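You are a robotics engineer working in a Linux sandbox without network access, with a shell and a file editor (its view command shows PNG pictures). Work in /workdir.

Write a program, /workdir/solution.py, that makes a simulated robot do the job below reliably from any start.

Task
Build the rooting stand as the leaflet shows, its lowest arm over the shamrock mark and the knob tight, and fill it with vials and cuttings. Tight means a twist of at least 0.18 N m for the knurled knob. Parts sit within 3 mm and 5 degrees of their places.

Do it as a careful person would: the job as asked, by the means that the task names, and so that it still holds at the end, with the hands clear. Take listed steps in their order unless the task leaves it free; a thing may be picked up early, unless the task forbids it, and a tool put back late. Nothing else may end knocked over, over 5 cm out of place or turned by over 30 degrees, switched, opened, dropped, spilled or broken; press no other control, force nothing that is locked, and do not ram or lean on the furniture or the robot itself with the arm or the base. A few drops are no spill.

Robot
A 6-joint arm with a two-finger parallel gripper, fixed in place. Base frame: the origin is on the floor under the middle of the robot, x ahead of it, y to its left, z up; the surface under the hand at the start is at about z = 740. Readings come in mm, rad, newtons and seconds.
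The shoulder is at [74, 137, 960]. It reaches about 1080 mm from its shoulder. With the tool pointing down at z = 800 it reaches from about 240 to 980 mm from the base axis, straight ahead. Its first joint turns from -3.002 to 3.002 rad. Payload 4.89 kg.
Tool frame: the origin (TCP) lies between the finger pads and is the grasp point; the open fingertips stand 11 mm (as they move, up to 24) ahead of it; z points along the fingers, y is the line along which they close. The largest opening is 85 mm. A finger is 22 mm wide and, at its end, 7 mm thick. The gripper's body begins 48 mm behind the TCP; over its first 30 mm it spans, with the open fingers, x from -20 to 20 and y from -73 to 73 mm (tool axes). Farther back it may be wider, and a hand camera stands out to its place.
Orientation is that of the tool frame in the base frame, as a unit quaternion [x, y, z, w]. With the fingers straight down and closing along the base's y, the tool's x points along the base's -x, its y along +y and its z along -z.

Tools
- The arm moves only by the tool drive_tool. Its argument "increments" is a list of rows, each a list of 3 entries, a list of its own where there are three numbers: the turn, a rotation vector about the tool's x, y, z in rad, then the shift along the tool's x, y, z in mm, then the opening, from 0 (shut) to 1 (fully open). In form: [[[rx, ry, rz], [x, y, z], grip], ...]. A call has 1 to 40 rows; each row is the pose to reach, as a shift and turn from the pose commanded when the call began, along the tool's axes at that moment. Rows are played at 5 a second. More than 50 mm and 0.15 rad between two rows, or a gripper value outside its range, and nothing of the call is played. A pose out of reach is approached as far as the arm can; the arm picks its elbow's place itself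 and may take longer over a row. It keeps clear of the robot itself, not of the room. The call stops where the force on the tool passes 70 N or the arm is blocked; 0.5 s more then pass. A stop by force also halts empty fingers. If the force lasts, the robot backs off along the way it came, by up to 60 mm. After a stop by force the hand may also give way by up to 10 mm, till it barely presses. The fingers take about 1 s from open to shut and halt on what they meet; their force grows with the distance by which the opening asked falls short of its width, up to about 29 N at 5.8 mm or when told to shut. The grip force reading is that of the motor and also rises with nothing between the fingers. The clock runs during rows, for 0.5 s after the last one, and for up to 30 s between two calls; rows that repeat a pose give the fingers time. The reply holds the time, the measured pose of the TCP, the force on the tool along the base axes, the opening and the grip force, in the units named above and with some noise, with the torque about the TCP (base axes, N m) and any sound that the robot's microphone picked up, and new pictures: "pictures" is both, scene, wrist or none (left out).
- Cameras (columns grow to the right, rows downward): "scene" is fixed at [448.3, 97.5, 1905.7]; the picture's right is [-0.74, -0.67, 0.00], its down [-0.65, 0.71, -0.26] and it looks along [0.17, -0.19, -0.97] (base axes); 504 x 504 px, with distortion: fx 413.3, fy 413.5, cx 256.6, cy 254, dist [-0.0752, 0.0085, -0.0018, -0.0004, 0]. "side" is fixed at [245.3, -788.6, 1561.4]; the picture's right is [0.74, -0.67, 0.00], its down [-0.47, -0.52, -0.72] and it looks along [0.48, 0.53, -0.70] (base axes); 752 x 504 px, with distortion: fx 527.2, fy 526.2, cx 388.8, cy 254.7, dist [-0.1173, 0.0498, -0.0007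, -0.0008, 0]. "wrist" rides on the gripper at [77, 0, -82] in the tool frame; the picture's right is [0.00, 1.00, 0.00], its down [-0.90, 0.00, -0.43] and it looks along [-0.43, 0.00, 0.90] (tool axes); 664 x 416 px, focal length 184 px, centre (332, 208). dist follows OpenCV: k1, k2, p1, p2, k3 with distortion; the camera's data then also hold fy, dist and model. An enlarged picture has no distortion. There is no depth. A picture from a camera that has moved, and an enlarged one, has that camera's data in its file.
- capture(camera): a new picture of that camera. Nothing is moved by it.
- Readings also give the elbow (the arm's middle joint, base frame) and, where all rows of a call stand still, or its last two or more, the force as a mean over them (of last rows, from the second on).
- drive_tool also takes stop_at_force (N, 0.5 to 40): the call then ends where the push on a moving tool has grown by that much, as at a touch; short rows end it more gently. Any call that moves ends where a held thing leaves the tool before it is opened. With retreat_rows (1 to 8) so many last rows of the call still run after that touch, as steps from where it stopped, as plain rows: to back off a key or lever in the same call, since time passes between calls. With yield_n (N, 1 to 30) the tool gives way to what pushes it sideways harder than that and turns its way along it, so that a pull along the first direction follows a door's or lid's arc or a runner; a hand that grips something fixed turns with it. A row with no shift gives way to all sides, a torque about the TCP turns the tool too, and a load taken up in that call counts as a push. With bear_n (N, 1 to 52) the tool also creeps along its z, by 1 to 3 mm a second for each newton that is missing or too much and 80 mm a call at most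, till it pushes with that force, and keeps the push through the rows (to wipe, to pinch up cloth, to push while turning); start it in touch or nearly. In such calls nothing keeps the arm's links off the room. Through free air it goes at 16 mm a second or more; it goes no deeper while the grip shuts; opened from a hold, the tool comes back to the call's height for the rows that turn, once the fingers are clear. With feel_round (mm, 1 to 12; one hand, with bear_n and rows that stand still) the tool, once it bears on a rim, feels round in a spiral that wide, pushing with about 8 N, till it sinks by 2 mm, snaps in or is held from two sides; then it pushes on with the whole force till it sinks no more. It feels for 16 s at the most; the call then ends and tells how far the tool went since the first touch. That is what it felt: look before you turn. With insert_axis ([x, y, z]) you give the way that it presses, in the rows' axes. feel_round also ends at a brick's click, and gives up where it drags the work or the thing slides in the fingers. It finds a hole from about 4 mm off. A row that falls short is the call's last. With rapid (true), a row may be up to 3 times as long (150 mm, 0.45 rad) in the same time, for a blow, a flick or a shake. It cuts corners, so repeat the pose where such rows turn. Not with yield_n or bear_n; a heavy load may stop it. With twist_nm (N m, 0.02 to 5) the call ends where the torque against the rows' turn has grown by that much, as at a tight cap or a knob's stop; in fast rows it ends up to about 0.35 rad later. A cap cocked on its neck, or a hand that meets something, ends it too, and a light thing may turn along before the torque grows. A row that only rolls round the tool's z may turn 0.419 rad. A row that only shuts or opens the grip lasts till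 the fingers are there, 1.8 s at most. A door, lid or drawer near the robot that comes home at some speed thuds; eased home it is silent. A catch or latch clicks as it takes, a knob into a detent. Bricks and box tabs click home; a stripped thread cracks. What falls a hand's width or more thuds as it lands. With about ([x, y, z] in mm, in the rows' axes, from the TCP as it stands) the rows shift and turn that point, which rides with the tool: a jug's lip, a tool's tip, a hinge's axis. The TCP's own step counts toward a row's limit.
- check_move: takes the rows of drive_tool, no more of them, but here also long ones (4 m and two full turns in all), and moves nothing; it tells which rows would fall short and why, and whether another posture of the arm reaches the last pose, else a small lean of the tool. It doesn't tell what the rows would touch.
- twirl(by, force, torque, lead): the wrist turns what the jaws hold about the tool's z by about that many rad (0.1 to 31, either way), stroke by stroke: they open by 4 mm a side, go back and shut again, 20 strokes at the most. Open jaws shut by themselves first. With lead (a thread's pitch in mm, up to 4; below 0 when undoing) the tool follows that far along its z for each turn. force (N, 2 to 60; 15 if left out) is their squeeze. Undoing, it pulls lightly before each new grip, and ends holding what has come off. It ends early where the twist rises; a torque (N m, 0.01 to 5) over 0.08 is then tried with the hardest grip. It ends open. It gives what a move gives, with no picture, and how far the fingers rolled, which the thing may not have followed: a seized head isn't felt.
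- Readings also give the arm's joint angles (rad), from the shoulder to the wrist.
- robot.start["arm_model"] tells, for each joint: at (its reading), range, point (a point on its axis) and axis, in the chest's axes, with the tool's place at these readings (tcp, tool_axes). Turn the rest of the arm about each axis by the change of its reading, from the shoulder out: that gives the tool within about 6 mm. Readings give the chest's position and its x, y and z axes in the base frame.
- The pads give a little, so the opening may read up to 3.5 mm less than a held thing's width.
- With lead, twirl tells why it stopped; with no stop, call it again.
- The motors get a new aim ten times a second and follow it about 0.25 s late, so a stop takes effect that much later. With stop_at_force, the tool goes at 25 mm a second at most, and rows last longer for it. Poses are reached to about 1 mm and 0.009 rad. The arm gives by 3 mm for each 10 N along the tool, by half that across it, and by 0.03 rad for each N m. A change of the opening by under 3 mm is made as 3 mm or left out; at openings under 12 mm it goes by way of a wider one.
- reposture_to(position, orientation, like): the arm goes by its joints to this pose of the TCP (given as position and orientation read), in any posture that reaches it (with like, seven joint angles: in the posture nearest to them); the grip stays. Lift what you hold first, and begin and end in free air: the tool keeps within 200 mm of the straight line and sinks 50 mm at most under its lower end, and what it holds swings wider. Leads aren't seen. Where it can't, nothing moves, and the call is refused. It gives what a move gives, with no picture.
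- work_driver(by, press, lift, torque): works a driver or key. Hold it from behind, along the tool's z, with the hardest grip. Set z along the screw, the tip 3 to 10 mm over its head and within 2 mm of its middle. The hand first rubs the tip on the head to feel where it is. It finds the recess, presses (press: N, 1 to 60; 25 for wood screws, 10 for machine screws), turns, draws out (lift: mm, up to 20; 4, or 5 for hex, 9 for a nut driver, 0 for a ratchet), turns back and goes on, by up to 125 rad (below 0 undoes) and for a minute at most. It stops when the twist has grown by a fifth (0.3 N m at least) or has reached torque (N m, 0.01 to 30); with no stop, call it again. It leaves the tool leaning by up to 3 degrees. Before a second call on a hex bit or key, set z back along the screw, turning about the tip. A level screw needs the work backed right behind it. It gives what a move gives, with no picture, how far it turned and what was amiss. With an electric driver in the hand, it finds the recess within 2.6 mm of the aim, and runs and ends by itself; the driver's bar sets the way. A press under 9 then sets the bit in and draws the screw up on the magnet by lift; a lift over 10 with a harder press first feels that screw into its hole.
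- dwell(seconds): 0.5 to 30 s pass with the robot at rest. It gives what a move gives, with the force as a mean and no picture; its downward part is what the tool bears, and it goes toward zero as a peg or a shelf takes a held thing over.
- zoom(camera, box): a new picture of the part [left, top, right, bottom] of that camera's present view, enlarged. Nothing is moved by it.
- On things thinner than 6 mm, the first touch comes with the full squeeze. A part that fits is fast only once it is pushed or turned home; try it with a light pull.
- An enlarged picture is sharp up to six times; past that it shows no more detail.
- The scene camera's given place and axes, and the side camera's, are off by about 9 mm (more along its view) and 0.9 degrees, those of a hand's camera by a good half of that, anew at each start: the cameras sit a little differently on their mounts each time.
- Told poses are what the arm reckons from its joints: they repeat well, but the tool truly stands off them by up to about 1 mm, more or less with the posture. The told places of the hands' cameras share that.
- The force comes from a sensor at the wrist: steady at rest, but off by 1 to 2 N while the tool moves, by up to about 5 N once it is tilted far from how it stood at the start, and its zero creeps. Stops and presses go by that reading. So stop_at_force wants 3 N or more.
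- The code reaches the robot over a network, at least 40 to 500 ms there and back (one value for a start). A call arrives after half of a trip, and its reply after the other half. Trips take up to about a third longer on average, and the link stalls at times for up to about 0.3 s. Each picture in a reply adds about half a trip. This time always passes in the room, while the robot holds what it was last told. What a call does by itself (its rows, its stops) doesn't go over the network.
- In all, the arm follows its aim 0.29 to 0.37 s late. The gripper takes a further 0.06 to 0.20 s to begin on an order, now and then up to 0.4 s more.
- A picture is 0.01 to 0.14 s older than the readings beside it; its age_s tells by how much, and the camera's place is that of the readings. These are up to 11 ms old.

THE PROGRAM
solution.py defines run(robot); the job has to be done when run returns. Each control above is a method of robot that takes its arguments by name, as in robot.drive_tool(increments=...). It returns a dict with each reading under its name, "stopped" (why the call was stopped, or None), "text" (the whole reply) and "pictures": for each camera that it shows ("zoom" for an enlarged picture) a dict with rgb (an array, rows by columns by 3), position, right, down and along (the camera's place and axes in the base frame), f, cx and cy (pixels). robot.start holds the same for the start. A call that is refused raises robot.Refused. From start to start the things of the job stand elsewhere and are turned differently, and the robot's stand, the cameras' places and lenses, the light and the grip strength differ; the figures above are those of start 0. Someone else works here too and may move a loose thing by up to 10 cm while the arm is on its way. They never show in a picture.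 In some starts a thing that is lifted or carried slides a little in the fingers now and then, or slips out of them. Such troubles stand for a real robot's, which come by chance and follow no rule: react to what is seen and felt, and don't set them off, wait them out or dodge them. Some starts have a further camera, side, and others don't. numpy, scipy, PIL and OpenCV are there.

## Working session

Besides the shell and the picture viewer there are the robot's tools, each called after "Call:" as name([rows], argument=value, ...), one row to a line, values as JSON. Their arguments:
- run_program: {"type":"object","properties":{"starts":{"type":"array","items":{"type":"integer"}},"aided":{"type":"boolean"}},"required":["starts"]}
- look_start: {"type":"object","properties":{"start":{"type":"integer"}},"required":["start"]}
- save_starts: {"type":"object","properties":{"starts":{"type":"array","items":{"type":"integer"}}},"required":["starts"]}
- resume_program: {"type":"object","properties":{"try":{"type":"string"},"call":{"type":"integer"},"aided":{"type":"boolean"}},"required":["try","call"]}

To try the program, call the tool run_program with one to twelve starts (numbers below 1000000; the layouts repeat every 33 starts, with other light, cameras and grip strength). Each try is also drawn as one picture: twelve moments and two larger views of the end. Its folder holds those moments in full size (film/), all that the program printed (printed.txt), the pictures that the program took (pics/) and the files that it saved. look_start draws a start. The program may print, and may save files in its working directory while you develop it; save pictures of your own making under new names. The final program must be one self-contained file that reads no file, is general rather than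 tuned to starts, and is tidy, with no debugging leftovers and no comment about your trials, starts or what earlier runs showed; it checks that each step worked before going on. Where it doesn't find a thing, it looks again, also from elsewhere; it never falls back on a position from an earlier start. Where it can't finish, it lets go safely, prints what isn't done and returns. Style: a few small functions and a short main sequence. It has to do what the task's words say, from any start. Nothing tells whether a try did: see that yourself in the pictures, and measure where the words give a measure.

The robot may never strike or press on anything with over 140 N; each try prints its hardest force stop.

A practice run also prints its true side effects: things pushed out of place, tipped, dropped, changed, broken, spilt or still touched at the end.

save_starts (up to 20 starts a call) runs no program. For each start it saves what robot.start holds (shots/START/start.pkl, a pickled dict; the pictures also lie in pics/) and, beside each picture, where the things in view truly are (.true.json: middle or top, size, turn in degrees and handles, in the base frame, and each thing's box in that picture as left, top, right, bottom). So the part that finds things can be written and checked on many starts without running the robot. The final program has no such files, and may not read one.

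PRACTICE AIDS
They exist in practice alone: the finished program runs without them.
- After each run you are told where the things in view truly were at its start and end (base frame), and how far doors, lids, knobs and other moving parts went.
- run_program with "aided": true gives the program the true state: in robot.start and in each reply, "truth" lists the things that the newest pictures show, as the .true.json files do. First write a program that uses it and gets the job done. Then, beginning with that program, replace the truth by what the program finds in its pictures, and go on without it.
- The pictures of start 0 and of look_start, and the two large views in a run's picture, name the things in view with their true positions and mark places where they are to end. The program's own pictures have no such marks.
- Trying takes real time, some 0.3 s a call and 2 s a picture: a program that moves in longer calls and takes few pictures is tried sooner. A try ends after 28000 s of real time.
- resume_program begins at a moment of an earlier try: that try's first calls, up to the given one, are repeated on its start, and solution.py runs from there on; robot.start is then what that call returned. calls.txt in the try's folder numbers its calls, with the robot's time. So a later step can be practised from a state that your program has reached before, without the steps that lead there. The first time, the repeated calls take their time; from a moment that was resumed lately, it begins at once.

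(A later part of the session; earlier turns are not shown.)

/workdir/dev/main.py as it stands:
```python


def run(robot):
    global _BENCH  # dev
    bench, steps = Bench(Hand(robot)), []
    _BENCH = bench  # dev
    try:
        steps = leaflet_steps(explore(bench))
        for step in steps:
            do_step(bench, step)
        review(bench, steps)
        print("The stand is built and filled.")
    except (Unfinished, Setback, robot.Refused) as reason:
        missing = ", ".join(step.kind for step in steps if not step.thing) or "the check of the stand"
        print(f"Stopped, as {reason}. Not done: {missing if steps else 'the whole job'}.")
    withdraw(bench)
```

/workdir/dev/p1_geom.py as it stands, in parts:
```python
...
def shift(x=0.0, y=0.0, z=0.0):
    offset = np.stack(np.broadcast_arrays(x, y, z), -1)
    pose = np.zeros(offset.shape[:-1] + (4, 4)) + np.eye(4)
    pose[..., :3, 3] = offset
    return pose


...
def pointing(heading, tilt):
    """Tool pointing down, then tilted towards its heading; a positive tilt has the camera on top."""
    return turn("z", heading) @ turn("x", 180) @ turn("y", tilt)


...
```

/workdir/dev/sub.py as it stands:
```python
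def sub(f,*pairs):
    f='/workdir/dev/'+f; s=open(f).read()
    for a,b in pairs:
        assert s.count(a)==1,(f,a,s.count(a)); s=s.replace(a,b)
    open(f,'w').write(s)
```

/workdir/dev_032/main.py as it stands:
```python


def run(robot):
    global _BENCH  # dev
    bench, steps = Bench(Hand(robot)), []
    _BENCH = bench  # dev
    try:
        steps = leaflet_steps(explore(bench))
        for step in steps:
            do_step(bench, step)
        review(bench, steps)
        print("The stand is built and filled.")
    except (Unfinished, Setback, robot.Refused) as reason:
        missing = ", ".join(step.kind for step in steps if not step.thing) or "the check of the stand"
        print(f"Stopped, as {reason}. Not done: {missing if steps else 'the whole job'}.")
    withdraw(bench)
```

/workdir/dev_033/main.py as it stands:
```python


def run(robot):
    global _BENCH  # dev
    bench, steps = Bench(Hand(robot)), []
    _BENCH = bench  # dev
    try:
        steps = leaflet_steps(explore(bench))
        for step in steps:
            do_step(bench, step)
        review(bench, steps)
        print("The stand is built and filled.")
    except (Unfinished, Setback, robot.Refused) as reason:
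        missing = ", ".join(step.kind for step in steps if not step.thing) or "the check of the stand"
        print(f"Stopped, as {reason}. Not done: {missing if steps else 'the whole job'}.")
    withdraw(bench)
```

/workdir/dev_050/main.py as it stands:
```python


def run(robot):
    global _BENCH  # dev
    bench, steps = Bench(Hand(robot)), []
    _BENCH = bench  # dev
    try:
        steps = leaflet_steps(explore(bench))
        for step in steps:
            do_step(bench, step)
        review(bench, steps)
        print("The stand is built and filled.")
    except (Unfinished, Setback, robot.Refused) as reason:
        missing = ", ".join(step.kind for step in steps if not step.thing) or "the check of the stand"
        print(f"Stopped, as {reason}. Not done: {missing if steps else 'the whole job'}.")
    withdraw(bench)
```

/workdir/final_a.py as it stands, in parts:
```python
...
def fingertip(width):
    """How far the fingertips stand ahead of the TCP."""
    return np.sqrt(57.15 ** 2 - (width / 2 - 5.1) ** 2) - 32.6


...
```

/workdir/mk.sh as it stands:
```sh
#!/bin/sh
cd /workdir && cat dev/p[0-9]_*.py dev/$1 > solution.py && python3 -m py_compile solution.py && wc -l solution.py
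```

```bash
cd /workdir && ls && ls dev && ./mk.sh main.py && python3 dev/lint.py; wc -l solution.py
```

```text
__pycache__
dev
dev_032
dev_033
dev_034
dev_035
dev_050
final_a.py
mk.sh
mkfinal.sh
pics
runs
shots
solution.py
start0
an.py
an2.py
dbg.py
dims.py
exp_cycles.py
first106.pkl
kin0.py
knobs.pkl
layouts.pkl
lib0.py
lint.py
main.py
main_dangle.py
main_drag.py
main_edge.py
main_exp.py
main_flip.py
main_knob.py
main_pinch.py
main_pinch2.py
main_pinch3.py
main_pinch4.py
main_probe.py
main_probe2.py
main_resume.py
main_survey.py
mont.py
p0_dev.py
p1_geom.py
p2_shapes.py
p3_see.py
p4_find.py
p5_hand.py
p6_bench.py
p7_plan.py
p8_act.py
p9_job.py
resume.json
resume_head.py
resume_tail.py
rp.py
show.py
solution_027.py
solution_034.py
solution_035.py
solution_050.py
sub.py
t1.py
t10.py
t11.py
t12.py
t13.py
t14.py
t15.py
t16.py
t17.py
t18.py
t19.py
t2.py
t20.py
t21.py
t22.py
t23.py
t24.py
t25.py
t26.py
t27.py
t28.py
t29.py
t3.py
t30.py
t31.py
t32.py
t33.py
t34.py
t35.py
t36.py
t37.py
t38.py
t39.py
t4.py
t40.py
t41.py
t42.py
t43.py
t44.py
t45.py
t46.py
t47.py
t48.py
t49.py
t5.py
t50.py
t51.py
t52.py
t53.py
t54.py
t55.py
t56.py
t57.py
t58.py
t59.py
t6.py
t60.py
t61.py
t62.py
t63.py
t65.py
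t66.py
t67.py
t68.py
t69.py
t7.py
t70.py
t71.py
t72.py
t73.py
t8.py
t9.py
t_cal.py
t_col.py
t_cork.py
t_dims.py
t_find.py
t_kin.py
t_leaf.py
t_map.py
t_sham.py
t_show.py
t_tab.py
1802 solution.py
long contours 30
unused in run {'_BENCH'}
long play 31
15 188     st = None if b is None else dict(level=b.level, stand=[(t.kind, t.pose) for t in b.stand], loose=[(t.kind, t.pose) for t in b.loose], boards=[(t.kind, t.pose) for t in b.boards or ()])
17 185         pickle.dump(dict(n=n, pic=d, tool=hand.pose, width=hand.width, mount=hand.camera.mount, grey=hand.camera.grey, load=hand.load and (hand.load.kind, hand.load.pose), state=st), f)
806 271             trace("  play", len(moves), *options.values(), reply["position"], "miss", miss[:3], np.degrees(miss[3:]), "F", self.force, "T", reply["wrist_torque"], "w", self.width, self.squeeze, "t", reply["clock"], reply["stopped"] or "", reply.get("sound") or "")  # dev
892 128         trace("load", narrow, best.support, (inv(self.pose) @ best.pose - self.load.pose)[:3, 3], np.degrees(change[3:]))  # dev
1142 139         trace("calibrated", foot.support, foot.pose[:3, 3], unscrew(inv(Camera().mount) @ hand.camera.mount), "facing", self.facing)  # dev
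1176 164         trace("map", [(thing.kind, thing.middle.round(), round(thing.support, 2)) for thing in self.things if abs(thing.middle - centre)[:2].max() < radius])  # dev
1224 130         trace("stand", foot.support, unscrew(inv(before) @ foot.pose)[:3], np.degrees(unscrew(inv(before) @ foot.pose)[5]))  # dev
1369 225                 note = (thing.kind, thing.middle.round(), "cost", best[0], "grip", costs[j], "place", placing[j % len(placing)], "tilt", round(bearing([-grips[j, 2, 2], grips[j, 2, 0]])), "at", grips[j, :3, 3].round())  # dev
1405 125     tools = shift(*(top.mean(0) + spots[k]).T) @ pointing(outward + heading, tilt) @ shift(11 * (tilt > 0), 0, -fingertip(0))
1448 170         trace("homing", thing.support, thing not in doubtful, thing.middle - before, [other.kind for other in doubtful if not bench.is_there([other], views[-1:])])  # dev
1605 130         trace("host", host.support, unscrew(inv(before) @ host.pose)[:3], np.degrees(unscrew(inv(before) @ host.pose)[3:]))  # dev
1653 126         trace("twirl", reply["text"].split("chest axes")[-1][50:].replace("\n", " | "), hand.pose[:3, 3] - tool[:3, 3])  # dev
1802 solution.py
```

```bash
cd /workdir && cat dev/p7_plan.py
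```

```text
# ---------------------------------------------------------------- choosing grips

BACK = 45.0     # how far from a thing the hand stands before and after gripping it
DETOUR = 12.0   # the cost of putting a thing down for another grip


def pad_chord(grip, width, wall):
    """How much of the wall's line of contact is sure to lie on the pads."""
    heights = np.arange(wall[0], wall[1], 0.25)
    lines = np.stack(np.broadcast_arrays(np.array([[-1.0], [1.0]]), 0, heights), -1)
    x, _, z = np.moveaxis(apply(inv(grip), lines), -1, 0)
    return 0.25 * ((abs(x) < 11) & (z < fingertip(width)) & (z > fingertip(width) - 36)).all(0).sum()


def upside_down(kind):
    return shift(z=SHAPES[kind].high[2]) @ turn("x", 180)


def arm_spots(by_faces):
    """Where the fingers may close on an arm's edges or faces, and at what cost."""
    if not by_faces:
        return [(shift(place), place / 40) for place in range(0, 61, 15)]
    return [(shift(place, 0, 6) @ turn("x", roll) @ shift(z=-17.8), abs(place - 36) / 20)
            for place in (20, 36, 52) for roll in (-90, 90)]


class Hold:
    """The grips for a kind of thing as tool poses in its frame, the best first.

    The pads close across width on the wall between two heights, their lowest corner at one of the given heights.
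    Righting grips serve only to lay a fallen thing anew: an arm on its edge, or anything else that is upside down.
    """

    def __init__(self, kind, width, wall, heights, best_tilts, spare=SPARE, righting=False):
        self.width, self.opening, self.shut, self.righting, options = width, width + spare, width - 9, righting, []
        self.spins = turn("z", np.arange(0, 360, 360 if kind == "arm" else 12))
        for tilt, height, depth in itertools.product(range(-126, 127, 9), heights, (0, -3, -6, 4)):
            side = 1 if tilt >= 0 else -1
            corner = shift(side * (min(0.23 * (abs(tilt) - 48), 9) + depth), 0, height)
            grip = corner @ pointing(0, tilt) @ shift(11 * side, 0, -fingertip(width))
            chord, cost = pad_chord(grip, width, wall), abs(np.subtract(best_tilts, tilt)).min() / 50
            if kind == "arm" and depth == 0:
                options += [(spot @ turn("z", way) @ grip, cost + extra)
                            for spot, extra in arm_spots(righting) for way in (0, 180)]
            elif kind != "arm" and chord >= 3:
                cost += 8 / min(chord, 12) + ((depth / 3) ** 2 if kind in CUTTINGS else abs(depth) / 8)
                options.append((upside_down(kind) @ grip if righting else grip, cost))
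        grips, costs = map(np.array, zip(*options))
        spheres = hand_spheres(width)
        squeeze = spheres[:, 3] - cKDTree(SHAPES[kind].cloud).query(apply(grips, spheres[:, :3]))[0]
        costs += np.clip(squeeze - 0.7, 0, None).sum(1) / 3
        self.grips, self.costs = grips[np.argsort(costs)], np.sort(costs)


GRIPS = {"collar": (44, (0, 8.5), [1.5], [54]), "washer": (31.6, (1, 8), [1.5], [45]),
         "spacer": (28, (1, 15), [3], [50]), "sleeve": (28, (1, 39), [14, 24], [54]),
         "knob": (31.6, (0, 17), [6], [0]), "arm": (35.6, (0, 12), [1.5], [45]), "vial": (30, (60, 72), [62], [0]),
         "spider": (26, (0, 13.5), [2], [-72, 85]), "purple": (26, (0, 13.5), [2], [-72, 85])}
RIGHTING_GRIPS = {"collar": (44, (3.5, 12), [2], [54]), "knob": (31.6, (6, 23), [7], [54]),
                  "arm": (12, (0, 35.6), [18], [0]), "vial": (30, (0, 12), [2], [54])}
HOLDS = {kind: Hold(kind, *grip) for kind, grip in GRIPS.items()}
REVERSIBLE = ("sleeve", "spacer", "washer", "arm")


class Step:
    """A thing to put on the stand: its seat on an earlier step's thing, and how far above the seat it comes free."""

    def __init__(self, kind, host, seat, way):
        self.kind, self.host, self.seat, self.way = kind, host, seat, way
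        self.thing, self.tries, self.searches = None, 0, 0

    @property
    def target(self):
        return self.host.thing.pose @ self.seat


def raised(poses, height):
    return shift(z=height) @ poses


def backed(poses, way=BACK):
    return poses @ shift(z=-way)


def frames_of(thing):
    """The poses that describe a thing equally well; the first spin has the y axis level."""
    poses = [thing.pose]
    if thing.kind in REVERSIBLE and thing.pose[2, 2] < 0.7:
        poses.append(thing.pose @ upside_down(thing.kind))
    if thing.kind != "arm":
        poses = [pose @ turn("z", bearing(pose[2, :2])) for pose in poses]
    return np.vstack([pose @ HOLDS[thing.kind].spins for pose in poses])


def holds_for(kind):
    """The usual grips, then those of last resort."""
    width, wall, heights, best_tilts = GRIPS[kind]
    yield HOLDS[kind]
    yield Hold(kind, width, wall, heights, best_tilts, spare=6)
    if kind in CUTTINGS:
        yield Hold(kind, width, wall, (7, -8, -12, -16), best_tilts, spare=6)
    if kind in RIGHTING_GRIPS:
        yield Hold(kind, *RIGHTING_GRIPS[kind], righting=True)


def pick_costs(bench, room, tools, width, opening, gap=0.3):
    stages = [(tools, width)] + [(backed(tools, way), opening) for way in (0, 20, BACK)]
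    return room.cost(stages + [(raised(tools, height), width) for height in (20, BACK)], gap) + bench.distrust(tools)


def place_costs(bench, room, step, tools, gap=0.3):
    width = HOLDS[step.kind].width
    stages = [(raised(tools, height), width) for height in np.linspace(0, step.way + 35, 3 + int(step.way / 35))]
    costs = room.cost(stages + [(backed(tools, way), width + SPARE) for way in (0, 20, BACK)], gap)
    if step.kind == "knob":
        costs[(norm(tools[:, :2, 3] - step.target[:2, 3], axis=1) > 2.5) | (tools[:, 2, 2] > -0.997)] = np.inf
    return costs + bench.distrust(tools)


def pairs(frames, grips):
    return (frames[:, None] @ grips).reshape(-1, 4, 4)


def choose_pick(bench, things, hold, step):
    """The thing, frame and grip of the best way to take one of some things, for a step or for none."""
    room, best, placing = bench.room(), (np.inf, None, None, None), np.zeros(1)
    rooms = [bench.room(without=thing) for thing in things]
    for first in range(0, len(hold.grips), 10):
        grips, costs = hold.grips[first:first + 10], hold.costs[first:first + 10]
        if costs[0] + 1 > best[0]:
            break
        if step:
            tools = pairs(step.target @ hold.spins, grips)
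            placing = place_costs(bench, room, step, tools).reshape(-1, len(grips)).min(0)
        for thing, around in zip(things, rooms):
            frames = frames_of(thing)
            totals = pick_costs(bench, around, pairs(frames, grips), hold.width, hold.opening).reshape(-1, len(grips))
            totals += costs + np.minimum(placing, DETOUR) + 20 * max(0.7 - thing.support, 0)
            i, j = np.unravel_index(totals.argmin(), totals.shape)
            if totals[i, j] < best[0]:
                best = (totals[i, j], thing, frames[i], grips[j])
                note = (thing.kind, thing.middle.round(), "cost", best[0], "grip", costs[j], "place", placing[j % len(placing)], "tilt", round(bearing([-grips[j, 2, 2], grips[j, 2, 0]])), "at", grips[j, :3, 3].round())  # dev
    if best[1]: trace("choice", *note)  # dev
    return best[1:]


def is_far(bench, thing):
    return norm((thing.middle - bench.hand.arm.shoulder)[:2]) > 950


def pulls(bench, room, thing, body):
    """The moves over the table that take a body no nearer to other things or the table's edge, the best first.

    They lead towards the robot, but what lies on its side goes along its axis so as not to roll from under the fingers.
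    """
    ways = bearing(bench.hand.arm.shoulder - thing.middle) + np.array((0, -25, 25, -50, 50, -80, 80))
    if abs(thing.pose[2, 2]) < 0.5 and not is_far(bench, thing):
        ways = bearing(thing.pose[:2, 2]) + np.add.outer((0, -10, 10, -20, 20), (180, 0)).ravel()
    options = []
    for length, way in itertools.product((110, 60), ways):
        move = length * turn("z", way)[:3, 0]
        gaps = room.tree.query(body + np.linspace(0, 1, 9)[:, None, None] * move)[0].min(1)
        was_out, is_out = (norm((bench.spots - thing.middle - share * move)[:, :2], axis=1).min() for share in (0, 1))
        if gaps[2:].min() > min(gaps[0] - 1, 8) and is_out < max(was_out, 30):
            options.append((min(gaps[-1], 16), shift(*move)))
    return [pull for _, pull in sorted(options, key=lambda option: -option[0])]


def choose_pull(bench, thing):
    """A tool pose with the shut fingertips on a low thing's top, and the pose to pull it to."""
    room, outward = bench.room(without=thing), bearing(thing.middle - bench.hand.arm.shoulder)
    body = apply(thing.pose, thing.shape.solids[0].filling(8))
    top = body[body[:, 2] > body[:, 2].max() - 1]
    if top[0, 2] > bench.level + 35:
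        return None, None
    spots = 0.8 * (top - top.mean(0))
    k, heading, tilt = grid(range(len(spots)), range(-80, 81, 20), (0, 45, 55, 65))
    tools = shift(*(top.mean(0) + spots[k]).T) @ pointing(outward + heading, tilt) @ shift(11 * (tilt > 0), 0, -fingertip(0))
    costs = pick_costs(bench, room, tools, 0, 0) + norm(spots[k], axis=1) / 15 + tilt / 100
    for pull in pulls(bench, room, thing, body):
        totals = costs + pick_costs(bench, room, pull @ tools, 0, 0)
        if np.isfinite(totals.min()):
            return tools[totals.argmin()], pull @ tools[totals.argmin()]
    return None, None
```

```bash
cd /workdir && python3 - <<'E'
exec(open('dev/sub.py').read())
sub('p7_plan.py',("""    tools = shift(*(top.mean(0) + spots[k]).T) @ pointing(outward + heading, tilt) @ shift(11 * (tilt > 0), 0, -fingertip(0))
""","""    tips = shift(*(top.mean(0) + spots[k]).T) @ pointing(outward + heading, tilt)
    tools = tips @ shift(11 * (tilt > 0), 0, -fingertip(0))
"""))
E
./mk.sh main.py && python3 dev/lint.py | grep -v "# dev" ; cat dev/p8_act.py dev/p9_job.py dev/main.py
```

```text
1803 solution.py
long contours 30
unused in run {'_BENCH'}
long play 31
15 188     st = None if b is None else dict(level=b.level, stand=[(t.kind, t.pose) for t in b.stand], loose=[(t.kind, t.pose) for t in b.loose], boards=[(t.kind, t.pose) for t in b.boards or ()])
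17 185         pickle.dump(dict(n=n, pic=d, tool=hand.pose, width=hand.width, mount=hand.camera.mount, grey=hand.camera.grey, load=hand.load and (hand.load.kind, hand.load.pose), state=st), f)


# ---------------------------------------------------------------- handling things

TIGHT = 0.18    # N m
PITCH = 2.0
# The forces (N) with which delicate things are pushed towards their seats, one try after the other.
PUSHES = {"vial": (5, 5, 7, 9), "spider": (3.5, 3.5), "purple": (3.5, 3.5)}
# The tilts at which things are let go on the table, the best first; from a slant an arm settles flat.
LAYS = {**RESTS, "arm": (0, 55, -55), "collar": (0, 90, 180), "spider": (83,), "purple": (83,)}


def second_look(bench, thing, tool):
    """A pose above and behind a tool pose that shows a thing well and from another angle, or None."""
    def sight(pose):
        ray = thing.middle - (pose @ bench.hand.camera.mount)[:3, 3]
        return ray / norm(ray)

    options = []
    for (rise, back), x, y in itertools.product(((80, 0), (50, 40), (0, 80), (0, 40)), (-70, 0), range(-100, 101, 50)):
        pose = raised(tool @ shift(x, y, -back), rise)
        options.append((pose, -200 * min(norm(sight(pose) - sight(tool)), 0.45) - rise / 3))
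    points = np.vstack([solid.corners for solid in thing.shape.solids if solid.crisp])
    return bench.vantage(options, apply(thing.pose, points[::3]), 20, set(bench.things) - {thing})


def home_in(bench, thing, grip, hold):
    """Brings the open hand in front of a loose thing, measuring its pose on the way."""
    hand, before, views = bench.hand, thing.middle, []
    hover = second_look(bench, thing, backed(thing.pose @ grip))
    near = [other for other in bench.loose if other.kind not in CUTTINGS and norm(other.middle - before) < 120]
    for stop, radius, reaches in ((hover, 120, (6, 3, 1)), (None, thing.shape.radius + 10, (4, 2, 1))):
        bench.travel(backed(thing.pose @ grip) if stop is None else stop)
        views.append(hand.shoot(thing.middle, radius))
        settle(thing, views, bench.things, bench.level, reaches)
        doubtful = [other for other in {thing, *near} if not in_place(other, views[-1], bench.things)]
        trace("homing", thing.support, thing not in doubtful, thing.middle - before, [other.kind for other in doubtful if not bench.is_there([other], views[-1:])])  # dev
        if (thing in doubtful or norm(thing.middle - before) > 8
                or not all(bench.is_there([other], views[-1:]) for other in doubtful)):
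            bench.rescan(before)
            raise Setback("things are not where they were")
        room = bench.room(without=thing)
        if np.isinf(pick_costs(bench, room, thing.pose @ grip[None], hold.width, hold.opening, -0.7)):
            raise Setback("the grip is not free after all")
    if 180 in RESTS.get(thing.kind, ()):
        rival = Thing(thing.kind, thing.pose @ upside_down(thing.kind), thing.odd)
        if settle(rival, views, set(bench.things) - {thing}, bench.level, (6, 3, 1)).support > thing.support + 0.04:
            thing.pose = rival.pose
            raise Setback("it lies the other way up")


def grasp(bench, thing, tool, hold):
    """Moves in on a loose thing and closes on it; the opening tells whether it is held."""
    hand = bench.hand
    hand.move(backed(tool, 30))
    hand.feel(tool, 4, 5)
    arrived = norm(hand.pose[:3, 3] - tool[:3, 3]) < 3
    if arrived and thing.kind in CUTTINGS:
        hand.pinch(hold.width)
    elif arrived:
        hand.set_fingers(hold.shut)
    if not -5.5 < hand.width - hold.width < 3:
        hand.set_fingers(hold.opening)
        hand.move(backed(hand.pose), step=10)
        bench.rescan(thing.middle)
        raise Setback("the grip missed")
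    bench.loose.remove(thing)
    hand.load = Thing(thing.kind, inv(hand.pose) @ thing.pose)


def lift(bench):
    """Raises the gripped thing, first drawing it aside where the stand overhangs it."""
    hand = bench.hand
    stand, everything = (Room(hand.arm, things, bench.level - 50) for things in (bench.stand, bench.things))

    def tightness(aside, room):
        path = np.array([*line(hand.pose, aside, 8), *line(aside, raised(aside, BACK), 8)])
        return ((-room.gaps(path, hand.width, hand.load)[0]).clip(0, 20) ** 2).sum() + norm(aside - hand.pose) / 2

    if tightness(hand.pose, stand) > 20:
        asides = [shift(*turn("z", way)[:2, 0] * length, 4) @ hand.pose
                  for length in (0, 20, 40, 60) for way in range(0, 360, 30)]
        trace("aside", min(asides, key=lambda aside: tightness(aside, everything))[:3, 3] - hand.pose[:3, 3])  # dev
        hand.feel(min(asides, key=lambda aside: tightness(aside, everything)), 4, 8)
    hand.feel(raised(hand.pose, BACK), 5, 12)


def take(bench, things, hold, step=None):
    """Grips and lifts one of some loose things, for a step or to lay it anew; tells whether a grip was free."""
    hand, (thing, frame, grip) = bench.hand, choose_pick(bench, things, hold, step)
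    if thing is None:
        return False
    thing.pose, hand.opening = frame, hold.opening
    with bench.risking(frame @ grip):
        home_in(bench, thing, grip, hold)
        grasp(bench, thing, thing.pose @ grip, hold)
        if step:
            step.tries = 3
        lift(bench)
        hand.measure_load()
    return True


def draw_near(bench, thing):
    """Pulls a loose thing closer over the table; tells whether there was room for that."""
    hand, (start, end) = bench.hand, choose_pull(bench, thing)
    if start is None:
        return False
    trace("pull", thing.kind, start[:3, 3], start[:3, 2], end[:3, 3] - start[:3, 3])  # dev
    bench.failed.append(start)
    hand.opening = 0.0
    bench.travel(raised(start, BACK))
    if bench.is_there([thing], [hand.shoot(thing.middle, thing.shape.radius + 20)]):
        hand.feel(raised(start, -7), 3, 4)
        pressed = max(hand.pose[2, 3] - start[2, 3] - 2.5, -7)
        hand.play(line(raised(start, pressed), raised(end, pressed), 5), stop_at_force=20)
        hand.move(raised(hand.pose, BACK), step=10)
    bench.rescan((thing.middle + hand.pose[:3, 3]) / 2)
    return True


def fetch(bench, step):
    """Takes up a thing for a step. Where no grip is free, pulls it closer or takes up one that lies in its way."""
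    wanted, step.tries = [thing for thing in bench.loose if thing.kind == step.kind], 0
    if not (any(take(bench, wanted, hold, None if hold.righting else step) for hold in holds_for(step.kind))
            or any(draw_near(bench, thing) for thing in wanted if is_far(bench, thing))
            or any(take(bench, [other], HOLDS[other.kind]) for other in bench.neighbours(wanted))
            or any(draw_near(bench, thing) for thing in wanted)):
        step.searches += 1
        if step.searches > 5:
            raise Unfinished(f"no {step.kind} is to be seen or reached")
        bench.survey()
        raise Setback("none is to be seen or reached")


def let_go(hand):
    if hand.load:
        hand.unload()
    hand.set_fingers(hand.opening)
    hand.move(backed(hand.pose), step=10)


def put_down(bench):
    """Lays the held thing on a free spot within easy reach; a slack one is kept upright and let go just above it."""
    hand, room, kind = bench.hand, bench.room(), bench.hand.load.kind
    reach, way = (norm(bench.spots - place, axis=1) for place in (hand.arm.shoulder, hand.pose[:3, 3]))
    spots = bench.spots[np.argsort(abs(reach - 640) + way / 8 - 3 * np.minimum(room.tree.query(bench.spots)[0], 130))]
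    frames, costs, (tilts, drops) = [], [], ((0,), (20, 50, 90)) if hand.slack else (LAYS[kind], (0, 4, 8))
    for (k, tilt), drop in itertools.product(enumerate(tilts), drops):
        spins = HOLDS[kind].spins if tilt % 180 else np.eye(4)[None]
        frames.append(pairs(pairs(shift(*spots[:42:6].T), turn("z", np.arange(0, 360, 30))),
                            raised(resting(kind, tilt), drop) @ spins))
        costs += [9 * k + drop] * len(frames[-1])
    frames = np.vstack(frames)
    gaps = room.tree.query(apply(frames, CHANCE.choice(SHAPES[kind].cloud, 40)))[0].min(1)
    costs = costs + ((60 - gaps).clip(0) / 25) ** 2
    costs += pick_costs(bench, room, frames @ inv(hand.load.pose), hand.width, hand.width + SPARE)
    trace("put down", kind, frames[costs.argmin()][:3, 3], costs.min())  # dev
    if np.isinf(costs.min()):
        raise Setback("there is no way to put it down")
    laid = Thing(kind, frames[costs.argmin()])
    tool, drop = laid.pose @ inv(hand.load.pose), laid.cloud[:, 2].min() - bench.level
    bench.travel(raised(tool, BACK))
    hand.feel(raised(tool, np.clip(drop - 12, -12, 0)), 3, 4)
    let_go(hand)


def seating(bench, step):
    """The best tool pose that puts the held thing on its seat, or None."""
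    tools = step.target @ HOLDS[step.kind].spins @ inv(bench.hand.load.pose)
    turning = 3 - (tools[:, :3, :3] * bench.hand.pose[:3, :3]).sum((1, 2))
    costs = place_costs(bench, bench.room(), step, tools, -1.9) + 0.1 * turning
    return tools[costs.argmin()] if np.isfinite(costs.min()) and not bench.hand.slack else None


def line_up(bench, step, tool):
    """Carries the held thing over its seat and measures both."""
    hand, foot, host = bench.hand, bench.stand[0], step.host.thing
    rise = max(part.cloud[:, 2].max() for part in bench.stand) + 20 - Thing(step.kind, step.target).cloud[:, 2].min()
    if rise > step.way + 35 and bench.first_free([raised(tool, rise)]) is not None:
        bench.travel(raised(tool, rise))
        bench.check_stand(bench.stand_is_there([hand.shoot(foot.middle, 130)]))
    entry, sides = apply(step.target, circle(12, step.way + SHAPES[step.kind].low[2])), []
    for side in (-45, 45):
        options = [(raised(tool, step.way + up) @ shift(0, side, -back), abs(up - 20) + back)
                   for up in (-10, 20, 45, 70, 110) for back in (20, 60, 100)]
        sides.append(bench.vantage(options, entry, 15))
    sides = [pose for pose in sides if pose is not None] or [raised(tool, step.way + 30)]
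    views = bench.visit(sides, entry.mean(0) - 30 * UP, 75, True)
    bench.check_stand(bench.stand_is_there(views) and bench.refit_stand(views))
    if host is not foot:
        before = host.pose  # dev
        fit(host, views, (1.5, 1.5, 0.5, 0.5, 0.5, 1.5), bench.screens, (3, 2, 1))
        trace("host", host.support, unscrew(inv(before) @ host.pose)[:3], np.degrees(unscrew(inv(before) @ host.pose)[3:]))  # dev
    hand.measure_load(views)


def slide_home(hand, tool, way):
    """Lowers the held thing to the pose that seats it, giving way to what it rubs on; tells whether it got there."""
    idle, aside, delicate = hand.force, np.zeros(3), hand.load.kind in CUTTINGS
    for force in PUSHES.get(hand.load.kind, (5, 5, 7, 9, 11, 14, 17)):
        height = hand.pose[2, 3] - tool[2, 3]
        stops = [(way + 4, 5), (max(min(height, way - 26), 6), 2), (6, 5), (1.7 if delicate else -2.5, 1.2)]
        path = [hand.pose]
        for end, pace in stops:
            if end < height:
                path += line(path[-1], shift(*aside) @ raised(tool, end), pace)
        hand.play(path[1:], stop_at_force=force)
        trace("slid", hand.pose[:3, 3] - tool[:3, 3], hand.force - idle)  # dev
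        if hand.pose[2, 3] - tool[2, 3] < (4 if delicate else 2):
            return True
        aside = (hand.pose[:3, 3] - tool[:3, 3] + 0.15 * (hand.force - idle)) * (1, 1, 0)
        hand.play([shift(*aside) @ raised(tool, hand.pose[2, 3] - tool[2, 3] + 1)] * 2)
    return hand.pose[2, 3] - tool[2, 3] < 4


def tighten(hand):
    """Turns the seated knob on, with a push that keeps the foot from turning along; returns the twist reached."""
    hand.move(hand.pose @ turn("z", -70))
    twists = [hand.twist]
    hand.set_fingers(HOLDS["knob"].shut)
    while len(twists) < 17 and twists[-1] - twists[0] < TIGHT + 0.08:
        hand.drive(np.outer((0.025, 0.05, 0.075, 0.075), np.eye(6)[5]), bear_n=8)
        twists.append(hand.twist)
    trace("tighten", twists, hand.force, hand.squeeze, hand.pose[:3, 3])  # dev
    hand.set_fingers(HOLDS["knob"].opening)
    return max(twists) - twists[0]


def screw_home(hand, tool, way):
    """Sets the knob on the stud and turns it until it is tight; tells whether it got on."""
    hand.feel(raised(tool, way + 4), 4, 4)
    hand.feel(raised(tool, way - 8), 1, 4)
    if way - 3 < hand.pose[2, 3] - tool[2, 3] < way + 4:
        hand.drive(np.zeros((2, 6)), bear_n=8, feel_round=4)
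        trace("felt round", hand.pose[:3, 3] - tool[:3, 3])  # dev
    if hand.pose[2, 3] - tool[2, 3] > way - 0.5:
        return False
    hand.unload()
    for _ in range(8):
        reply = hand.note(hand.robot.twirl(by=31, force=20, torque=0.08, lead=PITCH))
        trace("twirl", reply["text"].split("chest axes")[-1][50:].replace("\n", " | "), hand.pose[:3, 3] - tool[:3, 3])  # dev
        if "shut on nothing" in str(reply["stopped"]):
            let_go(hand)
            raise Setback("it fell off the stud")
        twist = tighten(hand) if reply["stopped"] else 0
        if twist > TIGHT + 0.04:
            print(f"The knob is tightened with {twist:.2f} N m.")
            return True
        if hand.pose[2, 3] < tool[2, 3] - 1:
            hand.move(raised(hand.pose, tool[2, 3] + 3 - hand.pose[2, 3]))
    let_go(hand)
    raise Unfinished("the knob does not get tight")


def deliver(bench, step):
    """Puts the held thing on its seat, or else down on the table for another grip."""
    hand, tool = bench.hand, seating(bench, step) if step.tries else None
    if tool is not None:
        step.tries -= 1
        with bench.risking(tool):
            line_up(bench, step, tool)
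        tool = seating(bench, step)
    if tool is None:
        return put_down(bench)
    with bench.risking(tool):
        bench.travel(raised(tool, step.way + 22))
        if not (screw_home if step.kind == "knob" else slide_home)(hand, tool, step.way):
            hand.feel(raised(hand.pose, step.way + 25 - (hand.pose[2, 3] - tool[2, 3])), 5, 15)
            if step.tries < 2:
                bench.find_stand()
            raise Setback("it did not go home")
    let_go(hand)


def is_seated(bench, step, views):
    """Whether the views show the step's thing at its seat."""
    others = set(bench.things) - {step.thing}
    thing = fit(Thing(step.kind, step.target), views, (1.5, 1.5, 2, 3, 3, 3), others, (4, 2, 1))
    off = unscrew(inv(step.target) @ thing.pose)
    trace("seated", step.kind, len(views), thing.support, off[:3], np.degrees(off[3:]))  # dev
    return thing.support > (0.2 if shows_leaves(views, thing) else 0.35) and norm(off[:3]) < 4


def account_for(bench, step):
    """Finds the thing that has left the fingers: on its seat, or else on the table."""
    hand, seated = bench.hand, Thing(step.kind, step.target)
    aim = seated.middle, seated.shape.radius + 20
    if norm((hand.lost.middle - seated.middle)[:2]) < 25:
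        if is_seated(bench, step, [hand.shoot(*aim)]):
            step.thing = seated
        else:
            bench.stand.append(seated)
            try:
                views = bench.round_views(seated.middle, 240, 70, 4)
            finally:
                bench.stand.remove(seated)
            step.thing = seated if is_seated(bench, step, views) else None
    if step.thing:
        bench.stand.append(seated)
    else:
        bench.rescan(hand.lost.middle)
    hand.lost = None


def do_step(bench, step):
    hand, trouble = bench.hand, "no grip suits its seat"
    for _ in range(20):
        trace("STEP", len(bench.stand) - 1, step.kind, _)  # dev
        try:
            if not hand.load and not hand.lost:
                fetch(bench, step)
            if hand.load:
                deliver(bench, step)
            if hand.lost:
                account_for(bench, step)
        except Setback as setback:
            trouble = setback
            trace("SETBACK", trouble)  # dev
            print(len(bench.stand) - 1, step.kind, trouble)  # dev
        if step.thing:
            return
    raise Unfinished(f"{step.kind}: {trouble}")


# ---------------------------------------------------------------- the job

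# From the foot up: each part, the height of its seat over the table, and its turn from the shamrock.
STACK = (("collar", 26, 0), ("sleeve", 38, 0), ("arm", 78, 0), ("spacer", 90, 0), ("arm", 106, 90),
         ("spacer", 118, 0), ("arm", 134, 180), ("spacer", 146, 0), ("arm", 162, 270), ("washer", 174, 0),
         ("knob", 183, 0))


def leaflet_steps(foot):
    """The stack from the foot up, then a vial in each arm, then a cutting in each vial."""
    base = Step("foot", None, None, 0)
    base.thing = foot
    stack = [Step(kind, base, shift(z=height) @ turn("z", yaw), foot.shape.high[2] - height)
             for kind, height, yaw in STACK]
    vials = [Step("vial", arm, shift(75, 0, -48), 60) for arm in stack if arm.kind == "arm"]
    return stack + vials + [Step(kind, vial, shift(z=72), 33) for kind, vial in zip(CUTTINGS * 2, vials)]


def explore(bench):
    """Maps the table and returns the foot."""
    for _ in range(4):
        try:
            bench.get_bearings()
            return bench.stand[0]
        except Setback as setback:
            trouble = setback
            trace("SETBACK", trouble)  # dev
    raise Unfinished(trouble)


def review(bench, steps):
    """Looks the filled stand over, and puts back any cutting that is no longer in place, and its vial."""
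    views = bench.round_views(bench.stand[0].middle + 40 * UP, 330, 160)
    bench.refit_stand(views)
    for cutting in [step for step in steps if step.kind in CUTTINGS and not is_seated(bench, step, views)]:
        bench.stand = [part for part in bench.stand if part not in (cutting.thing, cutting.host.thing)]
        for step in (cutting.host, cutting):
            bench.hand.lost, step.thing = step.thing, None
            do_step(bench, step)


def withdraw(bench):
    """Lays down what is held and takes the hand clear of the table."""
    with contextlib.suppress(Setback):
        if bench.hand.load:
            put_down(bench)
    with contextlib.suppress(Setback):
        if bench.hand.load:
            let_go(bench.hand)
        bench.travel(bench.polar(bench.facing, 480, 420) @ pointing(180, 0))


def run(robot):
    global _BENCH  # dev
    bench, steps = Bench(Hand(robot)), []
    _BENCH = bench  # dev
    try:
        steps = leaflet_steps(explore(bench))
        for step in steps:
            do_step(bench, step)
        review(bench, steps)
        print("The stand is built and filled.")
    except (Unfinished, Setback, robot.Refused) as reason:
        missing = ", ".join(step.kind for step in steps if not step.thing) or "the check of the stand"
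        print(f"Stopped, as {reason}. Not done: {missing if steps else 'the whole job'}.")
    withdraw(bench)
```

Call:
run_program(starts=[29,37,52,57])

```text
start 29: the program ran to its end; ended at 1483 s after 665 calls; force stops 0; side effects: none; picture: runs/068_start29/film.png
truly, at the start (base frame, mm): marble foot middle [344.0, 461.0, 838.0], turned 130.0 degrees; foot collar middle [310.0, 663.0, 746.0], turned -100.0 degrees; long sleeve middle [39.0, 722.0, 760.0], turned 178.0 degrees; oak arm middle [79.0, 945.0, 746.0], turned 71.0 degrees; spacer ring middle [113.0, 431.0, 748.0], turned -75.0 degrees; oak arm middle [-87.0, 696.0, 746.0], turned 88.0 degrees; spacer ring middle [303.0, 845.0, 748.0], turned 171.0 degrees; oak arm middle [211.0, 849.0, 746.0], turned -37.0 degrees; spacer ring middle [18.0, 668.0, 748.0], turned -65.0 degrees; oak arm middle [164.0, 703.0, 746.0], turned -89.0 degrees; top washer middle [117.0, 631.0, 744.0], turned 50.0 degrees; blue vial middle [667.0, 231.0, 776.0], turned -50.0 degrees; spider plantlet middle [672.0, 436.0, 756.0], turned -45.0 degrees; blue vial middle [464.0, 538.0, 776.0], turned 34.0 degrees; purple cutting middle [553.0, 164.0, 757.0], turned 82.0 degrees; blue vial middle [799.0, 430.0, 776.0], turned -17.0 degrees
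truly, at the end (base frame, mm): marble foot middle [344.0, 461.0, 838.0], turned 130.0 degrees; foot collar middle [343.0, 461.0, 772.0], turned -123.0 degrees; long sleeve middle [344.0, 461.0, 798.0], turned -176.0 degrees; oak arm middle [367.0, 431.0, 908.0], turned -51.0 degrees; spacer ring middle [343.0, 460.0, 838.0], turned -90.0 degrees; oak arm middle [319.0, 489.0, 852.0], turned 130.0 degrees; spacer ring middle [344.0, 461.0, 894.0], turned 153.0 degrees; oak arm middle [372.0, 485.0, 824.0], turned 40.0 degrees; spacer ring middle [344.0, 460.0, 866.0], turned -79.0 degrees; oak arm middle [315.0, 437.0, 880.0], turned -141.0 degrees; top washer middle [344.0, 460.0, 918.0], turned 24.0 degrees; blue vial middle [296.0, 518.0, 834.0], turned -38.0 degrees; spider plantlet middle [288.0, 414.0, 914.0], turned -135.0 degrees; blue vial middle [286.0, 413.0, 862.0], turned 63.0 degrees; purple cutting middle [294.0, 517.0, 886.0], turned -169.0 degrees; blue vial middle [401.0, 508.0, 806.0], turned 101.0 degrees
6 arm it slipped out
6 arm the stand is not to be seen
6 arm the stand is not to be seen
6 arm the stand is not to be seen
The knob is tightened with 0.27 N m.
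The stand is built and filled.

start 37: the program ran to its end; ended at 1274 s after 542 calls; force stops 0; side effects: none; picture: runs/068_start37/film.png
truly, at the start (base frame, mm): marble foot middle [388.0, 552.0, 838.0], turned -54.0 degrees; foot collar middle [244.0, 609.0, 746.0], turned -2.0 degrees; long sleeve middle [221.0, 766.0, 760.0], turned 163.0 degrees; oak arm middle [113.0, 834.0, 746.0], turned -60.0 degrees; spacer ring middle [205.0, 467.0, 748.0], turned -103.0 degrees; oak arm middle [92.0, 592.0, 746.0], turned 94.0 degrees; spacer ring middle [466.0, 664.0, 748.0], turned 80.0 degrees; oak arm middle [226.0, 890.0, 746.0], turned -63.0 degrees; spacer ring middle [265.0, 723.0, 748.0], turned 48.0 degrees; oak arm middle [343.0, 966.0, 746.0], turned 148.0 degrees; top washer middle [191.0, 702.0, 744.0], turned 83.0 degrees; blue vial middle [305.0, 346.0, 776.0], turned 163.0 degrees; spider plantlet middle [282.0, 273.0, 757.0], turned 16.0 degrees; blue vial middle [366.0, 357.0, 776.0], turned 135.0 degrees; purple cutting middle [644.0, 362.0, 770.0], turned -135.0 degrees; blue vial middle [773.0, 215.0, 776.0], turned 156.0 degrees
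truly, at the end (base frame, mm): marble foot middle [388.0, 552.0, 838.0], turned -54.0 degrees; foot collar middle [388.0, 552.0, 772.0], turned -24.0 degrees; long sleeve middle [388.0, 552.0, 798.0], turned 173.0 degrees; oak arm middle [410.0, 522.0, 852.0], turned -54.0 degrees; spacer ring middle [388.0, 553.0, 838.0], turned -113.0 degrees; oak arm middle [357.0, 531.0, 824.0], turned -144.0 degrees; spacer ring middle [387.0, 553.0, 894.0], turned 102.0 degrees; oak arm middle [418.0, 575.0, 880.0], turned 36.0 degrees; spacer ring middle [388.0, 553.0, 866.0], turned 50.0 degrees; oak arm middle [366.0, 583.0, 908.0], turned 125.0 degrees; top washer middle [388.0, 552.0, 918.0], turned 59.0 degrees; blue vial middle [345.0, 613.0, 890.0], turned -151.0 degrees; spider plantlet middle [325.0, 511.0, 858.0], turned -2.0 degrees; blue vial middle [448.0, 597.0, 862.0], turned 82.0 degrees; purple cutting middle [342.0, 614.0, 942.0], turned 134.0 degrees; blue vial middle [327.0, 510.0, 806.0], turned -166.0 degrees
6 arm things are not where they were
The knob is tightened with 0.27 N m.
The stand is built and filled.

start 52: the program ran to its end; ended at 1314 s after 580 calls; force stops 0; side effects: none; picture: runs/068_start52/film.png
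truly, at the start (base frame, mm): marble foot middle [662.0, -449.0, 838.0], turned 3.0 degrees; foot collar middle [804.0, -218.0, 746.0], turned -139.0 degrees; long sleeve middle [767.0, -140.0, 760.0], turned 79.0 degrees; oak arm middle [586.0, -95.0, 746.0], turned -158.0 degrees; spacer ring middle [724.0, 5.0, 748.0], turned 168.0 degrees; oak arm middle [856.0, -89.0, 746.0], turned -59.0 degrees; spacer ring middle [705.0, -259.0, 748.0], turned -87.0 degrees; oak arm middle [1020.0, -312.0, 746.0], turned -99.0 degrees; spacer ring middle [874.0, -264.0, 748.0], turned 54.0 degrees; oak arm middle [954.0, -213.0, 746.0], turned -124.0 degrees; top washer middle [678.0, -199.0, 744.0], turned -36.0 degrees; blue vial middle [502.0, -333.0, 776.0], turned 74.0 degrees; spider plantlet middle [430.0, -468.0, 753.0], turned 145.0 degrees; blue vial middle [541.0, -771.0, 776.0], turned -17.0 degrees; purple cutting middle [217.0, -491.0, 757.0], turned -22.0 degrees; blue vial middle [304.0, -713.0, 776.0], turned 166.0 degrees
truly, at the end (base frame, mm): marble foot middle [662.0, -449.0, 838.0], turned 3.0 degrees; foot collar middle [662.0, -449.0, 772.0], turned -86.0 degrees; long sleeve middle [661.0, -450.0, 798.0], turned 83.0 degrees; oak arm middle [664.0, -487.0, 824.0], turned -87.0 degrees; spacer ring middle [662.0, -449.0, 894.0], turned -132.0 degrees; oak arm middle [699.0, -447.0, 852.0], turned 3.0 degrees; spacer ring middle [662.0, -450.0, 866.0], turned -105.0 degrees; oak arm middle [624.0, -451.0, 908.0], turned -178.0 degrees; spacer ring middle [662.0, -448.0, 838.0], turned 51.0 degrees; oak arm middle [660.0, -412.0, 880.0], turned 93.0 degrees; top washer middle [662.0, -450.0, 918.0], turned 58.0 degrees; blue vial middle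 [658.0, -374.0, 862.0], turned 81.0 degrees; spider plantlet middle [667.0, -522.0, 858.0], turned -77.0 degrees; blue vial middle [588.0, -453.0, 890.0], turned -20.0 degrees; purple cutting middle [736.0, -443.0, 886.0], turned 76.0 degrees; blue vial middle [736.0, -446.0, 834.0], turned 157.0 degrees
0 collar the grip is not free after all
0 collar it slipped out
The knob is tightened with 0.26 N m.
The stand is built and filled.

start 57: the program ran to its end; ended at 1535 s after 655 calls; force stops 0; side effects: none; picture: runs/068_start57/film.png
truly, at the start (base frame, mm): marble foot middle [623.0, 248.0, 838.0], turned -79.0 degrees; foot collar middle [775.0, 322.0, 746.0], turned 125.0 degrees; long sleeve middle [450.0, 465.0, 760.0], turned 21.0 degrees; oak arm middle [463.0, 687.0, 746.0], turned -128.0 degrees; spacer ring middle [561.0, 620.0, 748.0], turned -144.0 degrees; oak arm middle [690.0, 528.0, 746.0], turned -86.0 degrees; spacer ring middle [764.0, 709.0, 748.0], turned 130.0 degrees; oak arm middle [597.0, 409.0, 746.0], turned -9.0 degrees; spacer ring middle [769.0, 527.0, 748.0], turned 164.0 degrees; oak arm middle [878.0, 564.0, 746.0], turned 116.0 degrees; top washer middle [456.0, 381.0, 744.0], turned -102.0 degrees; blue vial middle [484.0, 252.0, 776.0], turned 162.0 degrees; spider plantlet middle [485.0, -141.0, 791.0], turned -144.0 degrees; blue vial middle [434.0, 113.0, 776.0], turned 49.0 degrees; purple cutting middle [816.0, -100.0, 757.0], turned -140.0 degrees; blue vial middle [487.0, 9.0, 776.0], turned -65.0 degrees
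truly, at the end (base frame, mm): marble foot middle [623.0, 248.0, 838.0], turned -77.0 degrees; foot collar middle [623.0, 248.0, 772.0], turned 78.0 degrees; long sleeve middle [623.0, 247.0, 798.0], turned 1.0 degrees; oak arm middle [660.0, 256.0, 880.0], turned 12.0 degrees; spacer ring middle [623.0, 248.0, 866.0], turned -166.0 degrees; oak arm middle [632.0, 211.0, 852.0], turned -77.0 degrees; spacer ring middle [623.0, 248.0, 894.0], turned 112.0 degrees; oak arm middle [587.0, 239.0, 824.0], turned -167.0 degrees; spacer ring middle [624.0, 248.0, 838.0], turned 173.0 degrees; oak arm middle [615.0, 284.0, 908.0], turned 103.0 degrees; top washer middle [624.0, 247.0, 918.0], turned -103.0 degrees; blue vial middle [697.0, 264.0, 862.0], turned -158.0 degrees; spider plantlet middle [697.0, 267.0, 914.0], turned -61.0 degrees; blue vial middle [607.0, 321.0, 890.0], turned 30.0 degrees; purple cutting middle [641.0, 171.0, 886.0], turned -89.0 degrees; blue vial middle [550.0, 231.0, 806.0], turned 151.0 degrees
8 arm it slipped out
The knob is tightened with 0.30 N m.
17 spider none is to be seen or reached
The stand is built and filled.
```

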